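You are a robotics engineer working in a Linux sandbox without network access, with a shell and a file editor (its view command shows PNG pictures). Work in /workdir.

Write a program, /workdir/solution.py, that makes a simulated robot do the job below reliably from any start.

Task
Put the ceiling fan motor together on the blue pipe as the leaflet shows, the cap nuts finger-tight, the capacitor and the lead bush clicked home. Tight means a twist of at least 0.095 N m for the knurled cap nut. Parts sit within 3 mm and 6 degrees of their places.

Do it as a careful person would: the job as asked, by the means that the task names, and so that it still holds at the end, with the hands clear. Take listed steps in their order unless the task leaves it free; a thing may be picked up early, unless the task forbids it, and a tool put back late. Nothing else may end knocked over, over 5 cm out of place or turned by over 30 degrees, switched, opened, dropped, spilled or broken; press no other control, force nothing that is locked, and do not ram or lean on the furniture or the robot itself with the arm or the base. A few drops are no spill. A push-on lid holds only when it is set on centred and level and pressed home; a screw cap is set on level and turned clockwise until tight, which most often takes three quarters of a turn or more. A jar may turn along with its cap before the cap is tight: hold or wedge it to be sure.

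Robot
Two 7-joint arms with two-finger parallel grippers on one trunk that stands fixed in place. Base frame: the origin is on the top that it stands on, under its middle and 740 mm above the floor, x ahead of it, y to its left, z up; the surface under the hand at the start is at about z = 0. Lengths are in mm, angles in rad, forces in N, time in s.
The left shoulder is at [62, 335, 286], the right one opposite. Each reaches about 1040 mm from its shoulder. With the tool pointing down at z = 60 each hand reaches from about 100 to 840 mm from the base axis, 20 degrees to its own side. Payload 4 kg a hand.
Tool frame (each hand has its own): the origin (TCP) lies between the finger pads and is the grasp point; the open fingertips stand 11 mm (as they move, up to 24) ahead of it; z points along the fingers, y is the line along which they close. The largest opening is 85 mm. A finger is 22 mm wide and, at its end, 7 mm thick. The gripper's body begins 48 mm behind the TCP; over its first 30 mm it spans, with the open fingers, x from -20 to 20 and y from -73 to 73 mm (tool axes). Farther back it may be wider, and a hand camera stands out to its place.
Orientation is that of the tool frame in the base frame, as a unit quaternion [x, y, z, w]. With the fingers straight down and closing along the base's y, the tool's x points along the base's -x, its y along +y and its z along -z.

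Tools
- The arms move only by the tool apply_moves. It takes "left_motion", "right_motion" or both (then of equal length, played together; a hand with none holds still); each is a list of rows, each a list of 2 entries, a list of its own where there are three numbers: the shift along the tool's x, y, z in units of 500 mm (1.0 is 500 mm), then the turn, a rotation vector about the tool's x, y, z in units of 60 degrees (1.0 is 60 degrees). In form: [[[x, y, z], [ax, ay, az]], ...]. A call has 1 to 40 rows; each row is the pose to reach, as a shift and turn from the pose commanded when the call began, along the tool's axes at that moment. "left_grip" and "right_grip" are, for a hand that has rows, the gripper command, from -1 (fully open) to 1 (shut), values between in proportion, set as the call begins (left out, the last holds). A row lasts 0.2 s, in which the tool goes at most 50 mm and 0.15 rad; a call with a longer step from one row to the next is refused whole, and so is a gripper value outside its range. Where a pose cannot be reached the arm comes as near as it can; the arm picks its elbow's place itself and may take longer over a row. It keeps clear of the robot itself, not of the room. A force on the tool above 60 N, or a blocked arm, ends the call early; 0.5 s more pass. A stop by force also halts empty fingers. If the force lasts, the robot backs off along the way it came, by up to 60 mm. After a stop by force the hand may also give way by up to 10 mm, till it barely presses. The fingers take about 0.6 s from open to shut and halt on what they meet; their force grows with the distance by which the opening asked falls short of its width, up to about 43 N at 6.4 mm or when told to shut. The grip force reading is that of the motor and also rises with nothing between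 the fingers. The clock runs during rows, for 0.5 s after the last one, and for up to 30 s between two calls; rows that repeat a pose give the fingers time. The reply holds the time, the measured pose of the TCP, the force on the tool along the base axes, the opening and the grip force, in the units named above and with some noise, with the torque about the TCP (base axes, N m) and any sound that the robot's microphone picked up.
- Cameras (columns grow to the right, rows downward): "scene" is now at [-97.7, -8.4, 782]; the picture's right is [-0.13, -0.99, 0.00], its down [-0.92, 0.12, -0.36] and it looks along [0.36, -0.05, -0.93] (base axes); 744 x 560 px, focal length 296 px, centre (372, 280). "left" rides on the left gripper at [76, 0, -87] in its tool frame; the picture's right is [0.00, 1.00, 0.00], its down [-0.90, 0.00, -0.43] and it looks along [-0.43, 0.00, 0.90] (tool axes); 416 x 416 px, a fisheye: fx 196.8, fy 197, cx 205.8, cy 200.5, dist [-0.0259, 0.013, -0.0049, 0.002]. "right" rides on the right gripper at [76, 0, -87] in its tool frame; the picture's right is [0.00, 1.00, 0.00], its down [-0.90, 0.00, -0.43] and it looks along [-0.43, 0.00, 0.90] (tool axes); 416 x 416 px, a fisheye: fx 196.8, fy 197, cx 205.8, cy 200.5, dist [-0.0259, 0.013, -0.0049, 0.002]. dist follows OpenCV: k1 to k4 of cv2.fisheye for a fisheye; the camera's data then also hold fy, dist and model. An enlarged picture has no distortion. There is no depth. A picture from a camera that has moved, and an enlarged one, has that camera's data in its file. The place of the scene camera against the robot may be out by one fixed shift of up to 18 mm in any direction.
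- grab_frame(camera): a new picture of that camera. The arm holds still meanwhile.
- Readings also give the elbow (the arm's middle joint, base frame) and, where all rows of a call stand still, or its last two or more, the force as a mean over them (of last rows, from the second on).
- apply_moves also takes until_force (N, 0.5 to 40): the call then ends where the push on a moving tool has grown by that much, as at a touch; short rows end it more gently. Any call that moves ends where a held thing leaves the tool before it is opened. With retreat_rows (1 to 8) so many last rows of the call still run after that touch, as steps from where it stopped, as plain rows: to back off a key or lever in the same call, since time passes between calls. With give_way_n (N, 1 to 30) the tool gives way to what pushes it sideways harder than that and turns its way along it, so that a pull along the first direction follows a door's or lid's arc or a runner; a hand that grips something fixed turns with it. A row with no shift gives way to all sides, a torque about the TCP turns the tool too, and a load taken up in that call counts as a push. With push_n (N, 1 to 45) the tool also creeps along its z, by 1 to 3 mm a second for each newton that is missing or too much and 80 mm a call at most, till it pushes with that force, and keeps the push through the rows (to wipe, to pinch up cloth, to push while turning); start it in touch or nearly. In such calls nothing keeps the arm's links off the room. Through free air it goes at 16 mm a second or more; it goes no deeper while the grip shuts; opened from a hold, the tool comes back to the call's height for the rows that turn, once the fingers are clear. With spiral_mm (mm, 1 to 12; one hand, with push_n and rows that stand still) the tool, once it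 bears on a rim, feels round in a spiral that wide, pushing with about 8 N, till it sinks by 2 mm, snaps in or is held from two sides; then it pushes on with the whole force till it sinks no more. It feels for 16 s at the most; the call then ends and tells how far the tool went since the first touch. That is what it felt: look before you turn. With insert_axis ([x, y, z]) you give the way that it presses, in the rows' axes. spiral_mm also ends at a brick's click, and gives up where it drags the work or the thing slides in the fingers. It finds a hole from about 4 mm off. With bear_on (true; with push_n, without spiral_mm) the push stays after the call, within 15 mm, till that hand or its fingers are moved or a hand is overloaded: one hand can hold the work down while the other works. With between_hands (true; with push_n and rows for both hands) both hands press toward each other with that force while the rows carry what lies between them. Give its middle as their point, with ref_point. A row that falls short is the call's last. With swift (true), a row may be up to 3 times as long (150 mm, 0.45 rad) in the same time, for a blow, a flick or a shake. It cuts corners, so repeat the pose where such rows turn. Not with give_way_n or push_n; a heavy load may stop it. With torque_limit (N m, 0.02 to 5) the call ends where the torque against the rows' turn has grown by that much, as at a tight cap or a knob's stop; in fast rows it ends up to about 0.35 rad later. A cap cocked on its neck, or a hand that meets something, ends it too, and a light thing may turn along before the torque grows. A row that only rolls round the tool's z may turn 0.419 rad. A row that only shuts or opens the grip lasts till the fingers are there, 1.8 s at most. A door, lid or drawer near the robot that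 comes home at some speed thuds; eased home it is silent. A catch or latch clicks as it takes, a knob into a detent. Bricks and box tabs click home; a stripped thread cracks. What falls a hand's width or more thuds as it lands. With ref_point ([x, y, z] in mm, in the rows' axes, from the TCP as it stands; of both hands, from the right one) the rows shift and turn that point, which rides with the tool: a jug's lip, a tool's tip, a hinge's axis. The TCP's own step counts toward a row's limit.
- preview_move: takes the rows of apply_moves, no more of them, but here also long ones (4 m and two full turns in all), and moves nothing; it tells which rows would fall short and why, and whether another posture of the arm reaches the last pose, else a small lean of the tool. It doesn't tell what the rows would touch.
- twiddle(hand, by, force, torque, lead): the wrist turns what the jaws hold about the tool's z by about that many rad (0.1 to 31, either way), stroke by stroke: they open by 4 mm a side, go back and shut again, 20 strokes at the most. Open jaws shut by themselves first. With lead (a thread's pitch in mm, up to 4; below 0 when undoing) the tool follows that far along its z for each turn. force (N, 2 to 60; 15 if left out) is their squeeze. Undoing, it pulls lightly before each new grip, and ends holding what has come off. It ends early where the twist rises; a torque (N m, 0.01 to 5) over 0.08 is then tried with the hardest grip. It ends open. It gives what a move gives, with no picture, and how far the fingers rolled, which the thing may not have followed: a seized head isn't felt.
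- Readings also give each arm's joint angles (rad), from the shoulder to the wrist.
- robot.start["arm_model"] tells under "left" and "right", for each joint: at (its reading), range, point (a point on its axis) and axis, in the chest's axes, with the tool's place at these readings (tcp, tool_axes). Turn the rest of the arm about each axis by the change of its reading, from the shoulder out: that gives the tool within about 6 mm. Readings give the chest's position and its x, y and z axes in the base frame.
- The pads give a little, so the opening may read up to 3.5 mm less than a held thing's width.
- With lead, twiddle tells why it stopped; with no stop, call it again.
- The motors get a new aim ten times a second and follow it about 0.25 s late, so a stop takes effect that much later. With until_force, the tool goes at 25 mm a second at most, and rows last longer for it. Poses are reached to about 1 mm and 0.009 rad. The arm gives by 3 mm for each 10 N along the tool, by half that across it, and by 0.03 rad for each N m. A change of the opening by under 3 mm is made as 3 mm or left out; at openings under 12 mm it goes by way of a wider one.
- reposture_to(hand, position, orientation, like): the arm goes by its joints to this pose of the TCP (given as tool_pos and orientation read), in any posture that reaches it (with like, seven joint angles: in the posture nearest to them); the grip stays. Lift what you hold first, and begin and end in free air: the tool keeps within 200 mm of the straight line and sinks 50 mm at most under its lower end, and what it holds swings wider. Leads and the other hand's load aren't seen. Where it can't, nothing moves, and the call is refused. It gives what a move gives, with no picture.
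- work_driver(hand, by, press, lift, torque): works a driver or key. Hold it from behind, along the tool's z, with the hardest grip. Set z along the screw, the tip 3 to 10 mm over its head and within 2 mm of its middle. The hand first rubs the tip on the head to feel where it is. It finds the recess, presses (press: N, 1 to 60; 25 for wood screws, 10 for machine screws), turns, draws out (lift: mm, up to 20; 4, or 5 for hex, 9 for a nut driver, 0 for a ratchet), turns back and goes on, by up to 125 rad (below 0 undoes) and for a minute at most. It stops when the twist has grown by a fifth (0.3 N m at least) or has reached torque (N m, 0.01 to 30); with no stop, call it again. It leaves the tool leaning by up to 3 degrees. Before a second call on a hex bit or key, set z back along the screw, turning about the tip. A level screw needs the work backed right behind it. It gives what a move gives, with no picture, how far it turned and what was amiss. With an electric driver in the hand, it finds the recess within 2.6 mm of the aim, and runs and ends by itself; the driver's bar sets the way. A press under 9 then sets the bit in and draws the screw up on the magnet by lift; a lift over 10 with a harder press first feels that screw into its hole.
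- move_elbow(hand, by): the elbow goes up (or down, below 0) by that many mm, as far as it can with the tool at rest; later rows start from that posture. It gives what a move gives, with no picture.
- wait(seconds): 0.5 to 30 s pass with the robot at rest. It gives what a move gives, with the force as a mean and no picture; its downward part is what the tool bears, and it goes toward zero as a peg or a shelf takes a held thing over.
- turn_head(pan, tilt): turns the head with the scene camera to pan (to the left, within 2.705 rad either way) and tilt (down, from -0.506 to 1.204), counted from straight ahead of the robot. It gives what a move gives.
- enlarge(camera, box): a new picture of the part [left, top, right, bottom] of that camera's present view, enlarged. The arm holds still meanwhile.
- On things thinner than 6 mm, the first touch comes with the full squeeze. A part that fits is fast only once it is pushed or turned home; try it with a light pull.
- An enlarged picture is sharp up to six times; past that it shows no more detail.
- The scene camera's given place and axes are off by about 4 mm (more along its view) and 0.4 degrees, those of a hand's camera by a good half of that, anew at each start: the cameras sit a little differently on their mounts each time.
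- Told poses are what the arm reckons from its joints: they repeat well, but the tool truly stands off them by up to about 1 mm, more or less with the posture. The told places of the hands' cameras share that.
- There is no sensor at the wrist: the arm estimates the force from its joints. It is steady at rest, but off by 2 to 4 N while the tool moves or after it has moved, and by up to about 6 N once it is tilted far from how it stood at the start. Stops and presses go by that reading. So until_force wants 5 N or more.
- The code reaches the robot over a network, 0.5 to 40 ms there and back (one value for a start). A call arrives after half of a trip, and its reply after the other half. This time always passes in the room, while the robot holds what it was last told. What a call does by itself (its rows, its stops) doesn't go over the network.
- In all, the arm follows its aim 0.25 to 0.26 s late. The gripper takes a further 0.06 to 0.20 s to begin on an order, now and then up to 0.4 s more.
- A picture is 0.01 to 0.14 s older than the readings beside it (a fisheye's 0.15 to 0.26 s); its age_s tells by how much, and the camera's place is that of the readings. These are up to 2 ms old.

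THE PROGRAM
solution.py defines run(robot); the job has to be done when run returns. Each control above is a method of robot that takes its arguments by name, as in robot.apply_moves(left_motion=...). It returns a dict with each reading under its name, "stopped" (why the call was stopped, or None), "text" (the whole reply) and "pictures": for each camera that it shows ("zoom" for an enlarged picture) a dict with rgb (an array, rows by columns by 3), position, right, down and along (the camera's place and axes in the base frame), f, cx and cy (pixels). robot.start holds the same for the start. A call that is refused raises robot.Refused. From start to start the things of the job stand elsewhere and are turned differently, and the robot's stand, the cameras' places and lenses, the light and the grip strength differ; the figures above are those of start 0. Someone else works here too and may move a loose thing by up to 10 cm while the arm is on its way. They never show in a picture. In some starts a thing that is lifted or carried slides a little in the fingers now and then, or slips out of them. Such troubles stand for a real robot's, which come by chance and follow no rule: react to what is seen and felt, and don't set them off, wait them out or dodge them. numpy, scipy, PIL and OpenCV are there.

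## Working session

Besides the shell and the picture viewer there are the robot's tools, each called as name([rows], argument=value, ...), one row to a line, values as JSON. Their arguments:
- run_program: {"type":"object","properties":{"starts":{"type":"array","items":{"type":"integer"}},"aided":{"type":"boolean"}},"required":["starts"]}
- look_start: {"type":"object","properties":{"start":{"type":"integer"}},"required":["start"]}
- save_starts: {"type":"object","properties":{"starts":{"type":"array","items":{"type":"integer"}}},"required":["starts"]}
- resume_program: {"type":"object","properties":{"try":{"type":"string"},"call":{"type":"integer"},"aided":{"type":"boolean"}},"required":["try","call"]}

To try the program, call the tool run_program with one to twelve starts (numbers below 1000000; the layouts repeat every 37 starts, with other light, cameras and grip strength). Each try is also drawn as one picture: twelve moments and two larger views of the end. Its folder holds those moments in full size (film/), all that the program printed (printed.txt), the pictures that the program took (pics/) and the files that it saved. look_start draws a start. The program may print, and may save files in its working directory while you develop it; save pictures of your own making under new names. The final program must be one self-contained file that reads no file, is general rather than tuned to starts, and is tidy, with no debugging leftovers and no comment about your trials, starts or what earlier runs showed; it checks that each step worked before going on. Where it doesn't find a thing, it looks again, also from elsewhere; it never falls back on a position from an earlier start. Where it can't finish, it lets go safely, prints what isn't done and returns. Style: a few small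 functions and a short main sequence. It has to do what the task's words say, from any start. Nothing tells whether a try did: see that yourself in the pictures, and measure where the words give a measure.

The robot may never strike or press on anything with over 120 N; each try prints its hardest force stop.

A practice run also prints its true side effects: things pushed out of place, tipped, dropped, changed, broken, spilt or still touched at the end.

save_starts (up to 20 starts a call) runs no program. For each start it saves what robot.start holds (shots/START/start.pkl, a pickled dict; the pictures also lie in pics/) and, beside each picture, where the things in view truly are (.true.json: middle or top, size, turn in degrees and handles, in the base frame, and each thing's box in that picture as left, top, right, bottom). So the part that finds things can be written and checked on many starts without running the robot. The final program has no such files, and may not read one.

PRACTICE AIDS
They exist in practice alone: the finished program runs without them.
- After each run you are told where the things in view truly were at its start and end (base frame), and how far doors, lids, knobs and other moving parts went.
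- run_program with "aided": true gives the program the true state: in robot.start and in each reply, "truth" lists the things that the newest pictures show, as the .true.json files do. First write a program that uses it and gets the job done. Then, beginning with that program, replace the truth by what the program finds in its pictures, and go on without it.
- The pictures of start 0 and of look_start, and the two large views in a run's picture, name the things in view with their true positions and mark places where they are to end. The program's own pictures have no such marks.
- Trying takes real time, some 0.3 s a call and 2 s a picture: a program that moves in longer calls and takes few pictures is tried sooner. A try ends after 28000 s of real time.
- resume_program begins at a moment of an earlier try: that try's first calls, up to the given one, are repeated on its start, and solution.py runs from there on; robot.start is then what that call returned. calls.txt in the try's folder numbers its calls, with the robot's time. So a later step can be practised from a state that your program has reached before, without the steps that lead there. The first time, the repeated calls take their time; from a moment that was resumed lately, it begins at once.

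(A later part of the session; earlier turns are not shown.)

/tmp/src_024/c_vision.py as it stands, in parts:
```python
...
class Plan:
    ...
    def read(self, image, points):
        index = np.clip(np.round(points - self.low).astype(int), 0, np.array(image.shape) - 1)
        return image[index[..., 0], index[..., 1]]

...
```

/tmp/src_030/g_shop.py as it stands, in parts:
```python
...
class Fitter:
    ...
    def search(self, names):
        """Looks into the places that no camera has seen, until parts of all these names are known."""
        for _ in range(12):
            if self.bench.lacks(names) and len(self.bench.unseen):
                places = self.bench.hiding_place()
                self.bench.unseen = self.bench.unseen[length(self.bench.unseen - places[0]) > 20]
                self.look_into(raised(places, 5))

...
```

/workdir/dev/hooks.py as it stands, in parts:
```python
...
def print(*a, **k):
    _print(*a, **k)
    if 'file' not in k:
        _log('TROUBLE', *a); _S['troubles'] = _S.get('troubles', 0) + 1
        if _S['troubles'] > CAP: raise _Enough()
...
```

View /tmp/m.png

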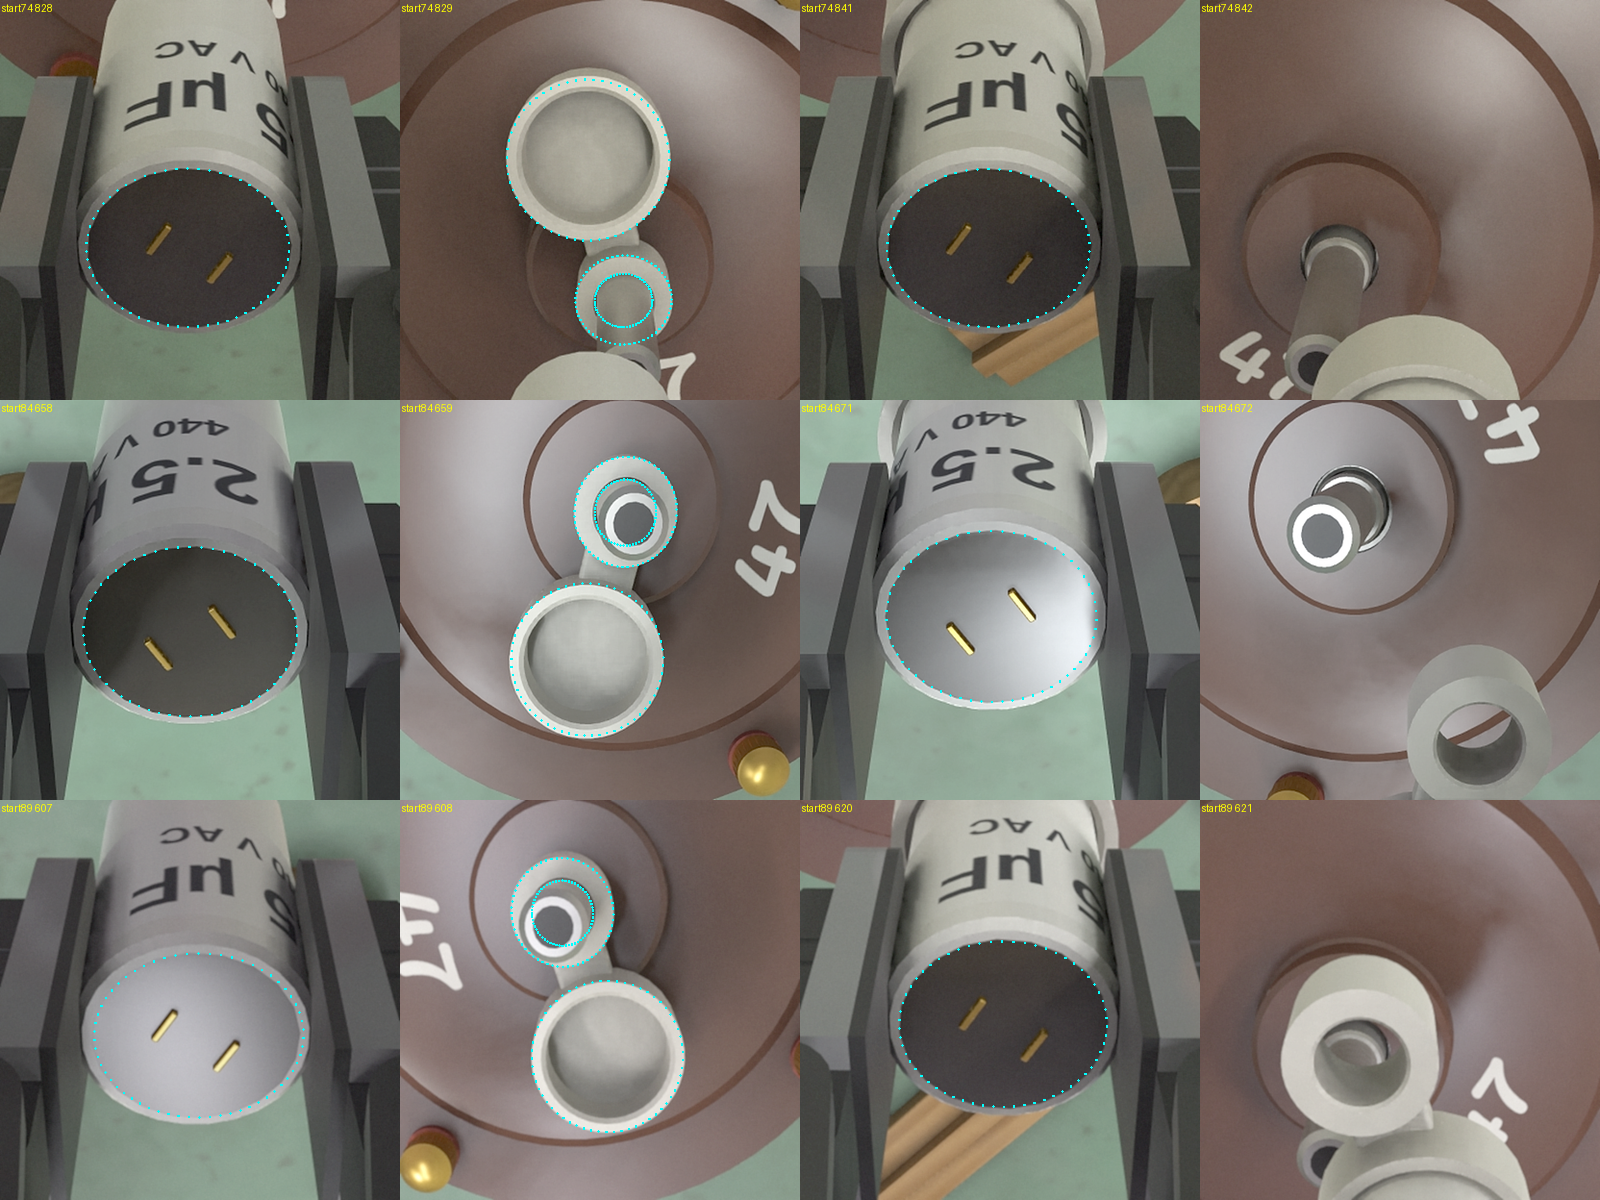

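```bash
cd /workdir; cat > /tmp/c1.py <<'E'
import re,glob,numpy as np
V=lambda s:np.array([float(x) for x in s.split()])
rows=[]
for f in sorted(glob.glob('/workdir/runs/02[2-9]*/log.txt')+glob.glob('/workdir/runs/03*/log.txt')):
    L=open(f).read().split('\n')
    for i,l in enumerate(L):
        if re.search(r' put (left|right) capacitor',l):
            out=[]; yaw=site=None; T=''; P=[]
            for m in L[i+1:i+60]:
                if 'confirm' in m or 'TROUBLE' in m: out.append(m.split(None,2)[2][:7]); break
                if 'until_force' in m or 'spiral' in m:
                    z=re.findall(r'\[([^\]]*)\]',m); out.append('%s z%s%s'%(re.findall(r"(?:until_force|spiral_mm)': ([\d.]+)",m)[0]+'s'*('spiral' in m),z[0].split()[2],' SNAP'*('snap' in m))); P.append(V(z[0]))
                if 'fit measure' in m and yaw is None: yaw=float(re.findall(r'yaw (-?[\d.]+)\]',m)[0])
                if 'fit misplacement' in m and site is None:
                    site=float(re.findall(r'yaw (-?[\d.]+)\]',m)[0]); T=re.findall(r'tilt \d+ yaw',m)[-1][:7] if 'clip' in m else ''
            rows.append((abs((yaw-site+90)%180-90),f.split('/')[3],T,' | '.join(out))); break
for r in sorted(rows): print('%3.0f'%r[0],*r[1:])
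E
python3 /tmp/c1.py | cut -c1-160
```

```text
Traceback (most recent call last):
  File "/tmp/c1.py", line 16, in <module>
    rows.append((abs((yaw-site+90)%180-90),f.split('/')[3],T,' | '.join(out))); break
                      ~~~^~~~~
TypeError: unsupported operand type(s) for -: 'float' and 'NoneType'
```

```bash
cd /workdir; sed -i 's/            rows.append((abs/            if site is None: continue\n            rows.append((abs/' /tmp/c1.py; python3 /tmp/c1.py | cut -c1-160
```

```text
  1 030_start90 tilt 3  7.0 z169.6 | 12 z168.5 | 20 z164.8 SNAP | confirm
 16 030_start79 tilt 2  7.0 z168.8 | 12 z164.6 SNAP | confirm
 30 030_start83 tilt 1  7.0 z173.5 | 12 z169. SNAP | confirm
 30 028_start44 tilt 1  7.0 z169. | 12 z164.2 SNAP | confirm
 43 030_start89 tilt 3  7.0 z169.6 | 12 z169.5 | 20 z169. | 30 z167.3 | TROUBLE
 45 028_start49 tilt 2  7.0 z169.5 | 12 z164.2 SNAP | confirm
 46 028_start65 tilt 3  7.0 z169.3 | 12 z164.5 SNAP | confirm
 46 028_start37 tilt 2  7.0 z168.2 | 12 z163.8 SNAP | confirm
 74 030_start74 tilt 3  7.0 z169. | 12 z167.5 | 20 z167.3 | 30 z165.5 | TROUBLE
 74 030_start80 tilt 3  7.0 z173.9 | 12 z171.3 SNAP | confirm
 74 030_start84 tilt 1  7.0 z172.1 | 12 z170.9 | 20 z170.2 | 30 z169.2 | TROUBLE
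 75 028_start67 tilt 2  7.0 z170.7 | 12 z168.4 | 20 z163.5 SNAP | confirm
 75 030_start87 tilt 3  7.0 z171.1 | 12 z168.1 | 20 z163.8 SNAP | confirm
 75 030_start76 tilt 3  7.0 z169.4 | 12 z164.5 SNAP | confirm
 76 030_start96 tilt 3  7.0 z168.3 | 12 z163.8 SNAP | confirm
 90 030_start100 tilt 3  7.0 z168.6 | 12 z167.3 | 20 z164.1 SNAP | confirm
 90 028_start66 tilt 1  7.0 z168.5 | 12 z163.4 SNAP | confirm
```

```bash
cd /workdir; python3 - <<'E'
s=open('/tmp/c1.py').read()
s=s.replace("            if site is None: continue\n","            if site is None: site=float(re.findall(r'yaw (-?[\\d.]+)\\]',[m for m in L[:i] if 'set_site' in m][-1])[0])\n")
s=s.replace("out.append('%s z%s%s'%(","out.append('%s z%s%s'%(")
s=s.replace("rows.append((abs((yaw-site+90)%180-90),f.split('/')[3],T,' | '.join(out)))","Rz=np.radians(site); Rm=np.array([[np.cos(Rz),np.sin(Rz)],[-np.sin(Rz),np.cos(Rz)]]); rows.append((abs((yaw-site+90)%180-90),'%4.0f'%((yaw-site+180)%360-180),f.split('/')[3],T,' | '.join(out),'drift',(Rm@(P[-1]-P[0])[:2]).round(1) if P else ''))")
open('/tmp/c1.py','w').write(s)
E
python3 /tmp/c1.py | cut -c1-160; grep -n -i "capacitor\|clip" dev/exp_all.py | head
```

```text
  1 -179 030_start90 tilt 3  7.0 z169.6 | 12 z168.5 | 20 z164.8 SNAP | confirm drift [-0.2 -0.9]
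 15   15 024_start27  7.0 z169.5 | 12 z167.9 | 20 z164.7 SNAP | confirm drift [-0.8  0.1]
 16  -16 030_start79 tilt 2  7.0 z168.8 | 12 z164.6 SNAP | confirm drift [-0.2 -0.4]
 30  150 030_start83 tilt 1  7.0 z173.5 | 12 z169. SNAP | confirm drift [ 0.3 -0.2]
 30   30 022_start45  7.0 z168.8 | 12 z167.1 | 20 z166.9 | 30 z159.2 SNAP | confirm drift [5.4 2.7]
 30  150 024_start20  7.0 z169.2 | 12 z167.3 | 20 z164.4 SNAP | confirm drift [-0.4  0.6]
 30  150 024_start21  7.0 z171.6 | 12 z168.5 | 20 z164.5 SNAP | confirm drift [ 0.1 -0.6]
 30  150 028_start44 tilt 1  7.0 z169. | 12 z164.2 SNAP | confirm drift [-0.4 -0.1]
 43 -137 030_start89 tilt 3  7.0 z169.6 | 12 z169.5 | 20 z169. | 30 z167.3 | TROUBLE drift [0.2 1.5]
 45   45 024_start25  7.0 z168.2 | 12 z164.1 SNAP | confirm drift [-0.2 -0. ]
 45   45 022_start11  7.0 z169.4 | 12 z168.4 | 20 z164.4 SNAP | confirm drift [-0.6  0.7]
 45   45 023_start11  7.0 z170.3 | 12 z167.8 | 20 z164.3 SNAP | confirm drift [0.1 0.6]
 45  135 023_start18  7.0 z168.9 | 12 z164. SNAP | confirm drift [-0.2 -0. ]
 45  135 022_start18  7.0 z169.8 | 12 z164.7 SNAP | confirm drift [-0.   0.1]
 45   45 022_start42  7.0 z169. | 12 z167.8 | 20 z163.5 SNAP | confirm drift [-0.5  0.3]
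 45   45 028_start49 tilt 2  7.0 z169.5 | 12 z164.2 SNAP | confirm drift [0.8 0.3]
 45   45 024_start24  7.0 z169.9 | 12 z165.1 SNAP | confirm drift [-0.4  0.4]
 46   46 028_start65 tilt 3  7.0 z169.3 | 12 z164.5 SNAP | confirm drift [-0.4  0.2]
 46  134 028_start37 tilt 2  7.0 z168.2 | 12 z163.8 SNAP | confirm drift [-0.5  0.1]
 60   60 022_start3  7.0 z169.5 | 12 z164.6 SNAP | confirm drift [0.3 0.2]
 74  106 030_start74 tilt 3  7.0 z169. | 12 z167.5 | 20 z167.3 | 30 z165.5 | TROUBLE drift [0.8 1.6]
 74  106 030_start80 tilt 3  7.0 z173.9 | 12 z171.3 SNAP | confirm drift [0.1 0.1]
 74   74 030_start84 tilt 1  7.0 z172.1 | 12 z170.9 | 20 z170.2 | 30 z169.2 | TROUBLE drift [0.1 0.7]
 75   75 028_start67 tilt 2  7.0 z170.7 | 12 z168.4 | 20 z163.5 SNAP | confirm drift [-0.   0.9]
 75   75 030_start87 tilt 3  7.0 z171.1 | 12 z168.1 | 20 z163.8 SNAP | confirm drift [-0.2  0.6]
 75   75 024_start31  7.0 z168.9 | 12 z163.7 SNAP | confirm drift [0.3 0.6]
 75   75 030_start76 tilt 3  7.0 z169.4 | 12 z164.5 SNAP | confirm drift [-0.3 -0.4]
 75  105 024_start23  7.0 z168.4 | 12 z163.9 SNAP | confirm drift [0.1 0.1]
 75   75 022_start19  7.0 z168.7 | 12 z164.3 | 20 z162.5 SNAP | confirm drift [2.5 0.6]
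 75  105 022_start14  7.0 z175. | 4s z168. | 7.0 z167.7 | 12 z164.2 SNAP | confirm drift [1.1 0.5]
 76  104 030_start96 tilt 3  7.0 z168.3 | 12 z163.8 SNAP | confirm drift [0.4 0.1]
 90   90 030_start100 tilt 3  7.0 z168.6 | 12 z167.3 | 20 z164.1 SNAP | confirm drift [-0.2  0.6]
 90   90 028_start66 tilt 1  7.0 z168.5 | 12 z163.4 SNAP | confirm drift [-0.1 -0.3]
36:        if gap is not None: k[s.name+'_grip']=float(np.clip(1-gap/42.5,-1,1))
85:    q5=np.arctan2(s*M[1,2],s*M[0,2]); q6=s*np.arccos(np.clip(M[2,2],-1,1)); q7=np.arctan2(s*M[2,1],-s*M[2,0])
98:    if gap is not None: k[s.name+'_grip']=float(np.clip(1-gap/42.5,-1,1))
180:    off=s[i]+0.5*np.clip(0.5*(a-c)/np.minimum(a-2*b+c,-1e-6),-1,1)
```

```bash
cd /workdir; grep -E "TROUBLE|sight|set_down|handle|empty_pipe| put |survey" runs/030_start82/log.txt | cut -c1-170 | head -50; n=$(grep -n "TROUBLE" runs/030_start82/log.txt | head -1 | cut -d: -f1); sed -n "$((n-14)),$((n+24))p" runs/030_start82/log.txt | cut -c1-330
```

```text
  41     98 survey
  82    190 empty_pipe
  82    190 handle housing
  87    200 sight left housing [334.8 94.4 37.0 | tilt 0.1 yaw -90.6] tool [334.9 94.4 66.2 | tilt 0.1 yaw -0.6]
  97    214 set_down left
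 117    271 handle housing
 122    285 sight left housing [553.9 549.3 1.6 | tilt 0.5 yaw -90.2] tool [554.2 549.2 30.8 | tilt 0.5 yaw 104.8]
 132    299 put left housing [ -0.    1.    0.  335.2]
 134    308 TROUBLE housing: stopped (left hand): the held thing left the tool; the commanded pose is now the measured one
 135    309 survey
 145    317 survey
 153    321 handle housing
 185    410 handle housing
 185    410 handle stator
 191    431 sight left stator [249.2 -109.2 -0.7 | tilt 0.7 yaw 0.0] tool [250.2 -109.9 97.5 | tilt 0.7 yaw 15.0]
 201    448 set_down left
 208    464 survey
 218    471 handle housing
 258    597 handle housing
 258    597 handle cover
 261    602 sight left cover [420.1 327.8 0.0 | tilt 0.0 yaw 2.4] tool [420.1 327.8 34.8 | tilt 0.0 yaw -87.6]
 271    617 set_down left
 277    632 survey
 287    642 handle housing
 326    751 handle housing
 326    751 TROUBLE Stopped, since no housing was found where it can be taken. Not fitted: black bearing, stator, spacer, blue bearing, cover, washer, washer, washer, was
 127    290   fit locate q 0.82 x -4.69 -0.13 -1.60 0.006 -0.001 0.000 [553.7 549.1 -0.0 | tilt 0.2 yaw -90.2] TRUTH rled cap nut [439.0, 466.0, 8.0] foot 0.0 tilt 0 yaw -163.0
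 127    290   fit locate q 0.78 x -2.55 -3.67 -1.11 0.004 0.004 0.000 [553.6 549.5 0.5 | tilt 0.5 yaw -90.2] TRUTH rled cap nut [439.0, 466.0, 8.0] foot 0.0 tilt 0 yaw -163.0
 127    290   fit locate q 0.80 x 1.68 -3.64 -0.97 0.001 0.005 0.000 [553.3 549.5 0.6 | tilt 0.6 yaw -90.2] TRUTH rled cap nut [439.0, 466.0, 8.0] foot 0.0 tilt 0 yaw -163.0
 127    290   fit locate q 0.80 x 3.85 -0.02 -1.27 0.000 0.001 0.000 [553.3 549.3 0.3 | tilt 0.5 yaw -90.2] TRUTH rled cap nut [439.0, 466.0, 8.0] foot 0.0 tilt 0 yaw -163.0
 127    290   fit locate q 0.82 x 1.81 3.55 -1.76 0.002 -0.004 0.000 [553.5 548.9 -0.2 | tilt 0.4 yaw -90.2] TRUTH rled cap nut [439.0, 466.0, 8.0] foot 0.0 tilt 0 yaw -163.0
 127    290   fit locate q 0.82 x -2.50 3.49 -1.92 0.005 -0.005 0.000 [553.7 548.9 -0.3 | tilt 0.2 yaw -90.2] TRUTH rled cap nut [439.0, 466.0, 8.0] foot 0.0 tilt 0 yaw -163.0
 128    291     . apply l  [553.6 549.   79.6] F [ 0.6  0.9 -0.6] gap 54.3 gf 0.0  
 129    294     . apply l {'until_force': 8} [554.2 549.5  28.5] F [-0.5  0.7  1.2] gap 54.3 gf 0.1  
 130    295     . apply l {'left_grip': 1.0} [553.9 549.3  28.5] F [-1.5  2.4  2.4] gap 40.3 gf 42.8  
 131    297     . apply l  [553.9 549.2  87.9] F [ -0.9   1.8 -10.4] gap 40.3 gf 43.1  
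 132    299     . apply l  [554.5 549.3 218.8] F [ 1.9  1.7 -9.9] gap 40.3 gf 42.9  
 132    299 put left housing [ -0.    1.    0.  335.2]
 133    304     . repos l  [329.8 119.9 340.7] F [  0.9   1.1 -11.7] gap 40.3 gf 42.8  
 134    308     . repos l  [348.6  75.8 307.1] F [ 0.7  1.3 -0.5] gap 0.0 gf 32.2 stopped (left hand): the held thing left the tool; the commanded pose is now the measured one HEARD thud
 134    308 TROUBLE housing: stopped (left hand): the held thing left the tool; the commanded pose is now the measured one
 135    309     . wait  
 135    309 survey
 136    313     . repos l  [329.8 329.9 340.1] F [0.2 0.  0. ] gap 0.0 gf 32.9  
 137    316     . repos l  [549.9 330.3 619.8] F [2.  0.2 0.5] gap 0.0 gf 32.3  
 138    317     . turn_  
 139    317     . grab_ {'camera': 'scene'} 
 140    317     . enlar {'camera': 'scene'} 
 141    317     . enlar {'camera': 'scene'} 
 142    317     . enlar {'camera': 'scene'} 
 143    317     . enlar {'camera': 'scene'} 
 144    317     . enlar {'camera': 'scene'} 
 145    317     . enlar {'camera': 'scene'} 
 145    317 update cover 421,326 100; cover 220,307 90; leaning stator 248,-110 83; rest 372,-105 100; clip 483,-342 84; lying capacitor 396,-249 83; blue bearing 247,17 76; black bearing 246,-276 78; bush 302,-299 100; nut 449,87 96; nut 163,46 95; nut 382,194 94; nut 439,464 93; washer 228,191 99; washer 229,234 99; washer 228
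 145    317 survey
 146    321     . turn_  
 147    321     . grab_ {'camera': 'scene'} 
 148    321     . enlar {'camera': 'scene'} 
 149    321     . enlar {'camera': 'scene'} 
 150    321     . enlar {'camera': 'scene'} 
 151    321     . enlar {'camera': 'scene'} 
 152    321     . enlar {'camera': 'scene'} 
 153    321     . enlar {'camera': 'scene'} 
 153    321 update cover 421,326 100; cover 220,307 89; leaning stator 248,-111 84; rest 373,-105 100; clip 483,-342 84; lying capacitor 396,-249 84; blue bearing 247,17 75; black bearing 246,-276 78; bush 301,-299 99; nut 449,87 97; nut 382,194 96; nut 440,464 95; nut 162,46 94; washer 228,191 99; washer 229,234 99; washer 228,
 153    321 handle housing
```

View /workdir/runs/030_start82/film.png

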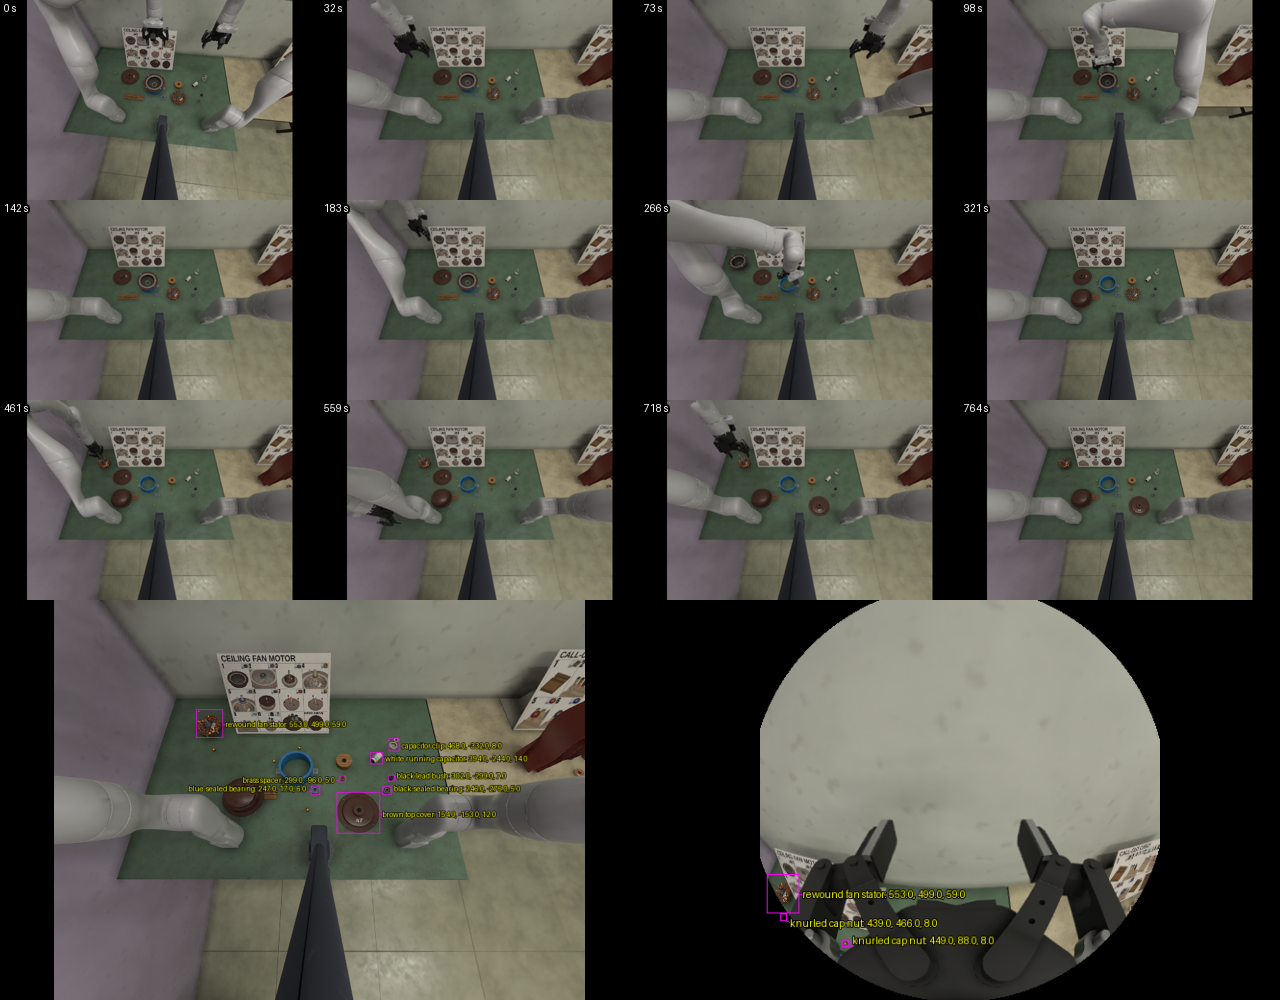

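```bash
cd /workdir; wc -l src/*; cat src/f_steps*
```

```text
  107 src/a_geometry.py
  163 src/b_parts.py
  317 src/c_vision.py
  154 src/d_arm.py
  158 src/e_bench.py
  199 src/f_steps.py
  637 src/g_shop.py
 1735 total
# ---------------------------------------------------------------- the steps of the leaflet

@dataclass(eq=False)
class Step:
    """Heights are those of the part's foot; xy and the guide are in the frame of the site."""
    name: str
    home: float = 0.          # where it ends
    held: float = 0.          # where it comes to rest in the fingers
    entry: float = 0.         # where it can first meet something
    guide: tuple = ()         # edges to aim it by, and their height
    xy: tuple = (0., 0.)
    yaws: tuple = FULL_TURN   # the headings it may have
    slack: float = 4.5        # how much higher it may seem to rest
    finish: str = ''
    aside: Thing = None       # instead of all that: this thing is to be moved to a free place

    def seat(self, site, yaw):
        return site @ shift(*self.xy, self.home) @ turn(z=yaw)

    def takes(self, thing):
        return thing.part == self.name and (not self.aside or apart(thing.pose, self.aside.pose) < thing.kind.radius + 25)


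FLANGE, SHAFT = (KINDS['housing'].edges + STUD_ENDS, ON_PIPE), (KINDS['stator'].edges[:1], 44.7)
HOUSING = Step('housing', ON_PIPE, ON_PIPE, 49, (KINDS['pipe'].edges, 0), yaws=(0.,))
STEPS = (
    Step('black bearing', 44, 46.5, 98, FLANGE, slack=2),
    Step('stator', 45, 45, 98, (KINDS['black bearing'].edges, 44)),
    Step('spacer', 82, 91, 163, SHAFT),
    Step('blue bearing', 91, 92.5, 163, SHAFT),
    Step('cover', 83, 83, 163, FLANGE, yaws=FULL_TURN[::6]),
    *(Step('washer', 86.6, 91, 98, ((end,), ON_PIPE), xy) for xy, end in zip(STUDS, STUD_ENDS)),
    *(Step('nut', 90, 96, 98, ((end,), ON_PIPE), xy, slack=8, finish='screw') for xy, end in zip(STUDS, STUD_ENDS)),
    Step('clip', 111, 111, 163, SHAFT, yaws=(0.,)),
    Step('capacitor', 114, 118.8, 163, (KINDS['clip'].edges, 111), (CUP, 0), finish='click'),
    Step('bush', 153, 153.8, 163, SHAFT, finish='click'))
SMALL_PARTS = [step.name for step in STEPS if KINDS[step.name].radius < 50 and step.name != 'washer']


# ---------------------------------------------------------------- choosing how to go about it

CLEAR = 190.    # fingertips and loads travel at this height
SPARE = 12.     # the fingers open this much wider than the part


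@dataclass
class Grasp:
    arm: Arm
    thing: Thing       # as it is known on the table
    part: Thing        # as it will be held: a lying capacitor may be taken as one that is to stand
    grip: np.ndarray   # the tool in the part's frame
    firm: bool         # if not, it is by the edge of the pads, and only good for getting the part out of a corner

    @property
    def pose(self):
        return self.part.pose @ self.grip

    @property
    def gap(self):
        return self.part.kind.width + (SPARE if self.firm else SPARE / 2)

    @property
    def flush(self):
        """Whether the part is so thin that the fingertips have to touch what it lies on."""
        tips = carry(self.grip, [(x, 0, fingertip(self.part.kind.width)) for x in (-11, 11)])
        return self.part.name == 'washer' and tips[:, 2].min() > 0

    @property
    def load(self):
        return Thing(self.part.name.replace('leaning ', ''), inv(self.grip))


def grip_pose(kind, side, lean, depth, inset):
    """The tool in the frame of a part; the lower corner of the fingertips is this high and this far off the axis."""
    tips = shift(np.sign(lean) * (11 * np.cos(lean) - inset), 0, depth + 11 * abs(np.sin(lean)))
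    return turn(z=side) @ tips @ pointing(0, lean) @ shift(z=-fingertip(kind.width))


def ways_to_raise(part):
    """(cost, part, grip, firm) of each way to take a part that lies on its side, so that it can be stood up."""
    kind = part.kind
    for lean in 1.13, .96, .8:
        beyond = min(5.5, (kind.radius - 1 - 11 * np.cos(lean)) / np.sin(lean))
        grip = turn(z=downhill(part.pose)) @ shift(z=kind.height / 2) @ pointing(0, lean) @ shift(z=beyond - fingertip(kind.width))
        yield 5 * (1.13 - lean) + 5 * max(0, 1 - beyond), part, grip, True


def ways_to_shift(part):
    """The same for taking it from above, so that it can be laid down where there is more room."""
    axis, kind = part.pose[:3, 2], part.kind
    flat = shift(*at(part.pose) + kind.height / 2 * axis - kind.radius * UP) @ turn(z=np.arctan2(axis[1], axis[0]))
    for cost, _, grip, firm in ways_to_hold(Thing(part.name, flat)):
        yield 30 + cost + 10 * abs(grip[1, 0]), part, inv(part.pose) @ flat @ grip, firm


def ways_to_hold(thing):
    """(cost, part, grip, firm) of each way to take a thing."""
    if thing.pose[2, 2] < .45:
        yield from (*ways_to_raise(thing), *ways_to_shift(thing))
        return
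    kind, lying = thing.kind, thing.name == 'lying capacitor'
    tilted = thing.name == 'washer' and thing.pose[2, 2] < .99
    on_ridge, on_ledge = (thing.name == 'washer' and not tilted and abs(thing.pose[2, 3] - z) < 2 for z in (RIDGE, LEDGE))
    offset = turn(z=downhill(thing.pose)) @ shift(x=-5) if tilted else shift(x=6 * on_ledge)
    for side, lean in product((0, np.pi), (0,)) if tilted or on_ledge else product(kind.sides, kind.leans):
        astride = on_ridge and abs(np.sin(side)) < .1
        depth, flush = -2.5 if astride else kind.grip, thing.name == 'washer' and not astride
        inset = min(11 * np.cos(lean), (.5 if flush else 2.5) / max(np.tan(abs(lean)), 1e-6))
        cost = 15 * lying + 10 * flush + (lean != 0) * (2 + 20 * flush) + 12 * lean ** 2
        if not astride or abs(lean) < .6:
            yield cost, thing, offset @ grip_pose(kind, side, lean, depth, inset), True
    if thing.part in SMALL_PARTS:
        for side, lean in product(kind.sides, (.17, .26, .35, -.17, -.26, -.35)):
            yield 25 + 15 * lying, thing, grip_pose(kind, side, lean, 1, 17), False
    for end in (0, np.pi) if lying else ():
        for cost, *way in ways_to_raise(Thing('capacitor', thing.pose @ turn(z=end) @ shift(-24, 0, 13.5) @ turn(y=np.pi / 2))):
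            yield cost + 13 * end, *way


def lifted(pose, load=None):
    """The pose raised until the fingertips and the load are at travelling height."""
    height = min(carry(pose, (0, 0, 24))[2], (pose @ load.pose)[2, 3] if load else np.inf)
    return shift(z=max(0, CLEAR - height)) @ pose


def way_to_pick(grasp):
    """The grasp, the pose from which it is aimed, and the one above that."""
    hover = grasp.pose @ shift(z=-60)
    return [grasp.pose, hover, lifted(hover, grasp.load)]


def way_to_fit(seat, step, load):
    """The pose with the load at rest, one over it, one from which the guide is seen past the load, and one above."""
    rest, over = (at_height(seat, z) @ inv(load.pose) for z in (step.held, step.entry + 25))
    aside = shift(*unit(over[:2, 0]) * -(load.kind.radius + 15)) @ over
    return [rest, over, aside, lifted(aside, load)]


def letting_go(load):
    """The tool pose that stands the load on the origin; else it is laid down, or tipped over if it is upside down."""
    pose, lean = inv(load.pose), {'upturned clip': -1.05, 'upturned bush': -.44}.get(load.name, 0)
    if pose[2, 2] > (-.6 if lean else -.35):
        pose = pointing(0, lean)
        pose = shift(z=-Thing(load.name, pose @ load.pose).bottom()) @ pose
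    return shift(z=max(0, -lowest(hand_balls([pose], load.kind.width + SPARE)))) @ pose


def lowest(balls):
    return (balls[:, 2] - 1.2 * balls[:, 3]).min()


def between(path, count=5):
    return [shift(*(at(b) - at(a)) * t) @ a for a, b in zip(path, path[1:]) for t in np.arange(count) / count] + path[-1:]


def load_balls(poses, load):
    return raised(np.vstack([Thing(load.name, pose @ load.pose).rims() for pose in poses]), 0)


def crowding(bench, balls, loose):
    """A cost for coming near things; infinite on touching one, or where the robot would shy from itself."""
    room = bench.room(balls, loose).min(0)
    room[:len(ROBOT)] -= 8
    return np.inf if room.min() < -1.5 else .15 * (np.maximum(12 - room, 0) ** 2).sum()


def path_cost(bench, arm, path, gap, loose):
    """What speaks against taking the hand through these poses, the last of them first; infinite if it cannot."""
    joints = [arm.joints_for(pose) for pose in path]
    if any(q is None or (abs(q) > LIMITS).any() for q in joints):
        return np.inf
    balls = hand_balls(between(path), gap)
    if lowest(balls) < -1.5:
        return np.inf
    now = None if arm.parked else arm.joints_for(arm.pose)
    strain = max(0, (np.abs(joints) - LIMITS + .3).max()) + max(0, .75 - min(q[3] for q in joints))
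    wrist = wrist_of(path[0])[:2]
    strain += .2 * max(0, abs(joints[0][4]) - .8) + max(0, 170 - length(wrist - arm.shoulder[:2] * (1, -1))) / 20
    strain += max(0, 105 - length(np.linspace(arm.shoulder[:2], wrist, 40) - MAST).min()) / 20
    strain += 1.5 * sum(length(wrist_of(path[-1]) - place) < 70 for place in arm.refused)
    cost = crowding(bench, balls, loose) + 20 * strain + 10 * max(0, np.ptp(joints, axis=0).max() - .9)
    if joints[-1][0] * arm.left > 1.2:
        swing = hand_balls([arm.swung(path[-1], share) for share in np.arange(.3, 1, .1)], gap)
        cost += 4 + min(30, crowding(bench, swing + (0, 0, 0, 10), []))
    return cost + (3 if now is None else .3 * abs(joints[-1] - now).max()) + .2 * abs(joints[0][6])


def cheapest(options, further_cost):
    """The best of the (cost, option) pairs once the further cost is added, or None."""
    best, least = None, np.inf
    for cost, option in sorted(options, key=lambda pair: pair[0]):
        if cost >= least:
            break
        cost += further_cost(option, least - cost)
        if cost < least:
            best, least = option, cost
    return best
```

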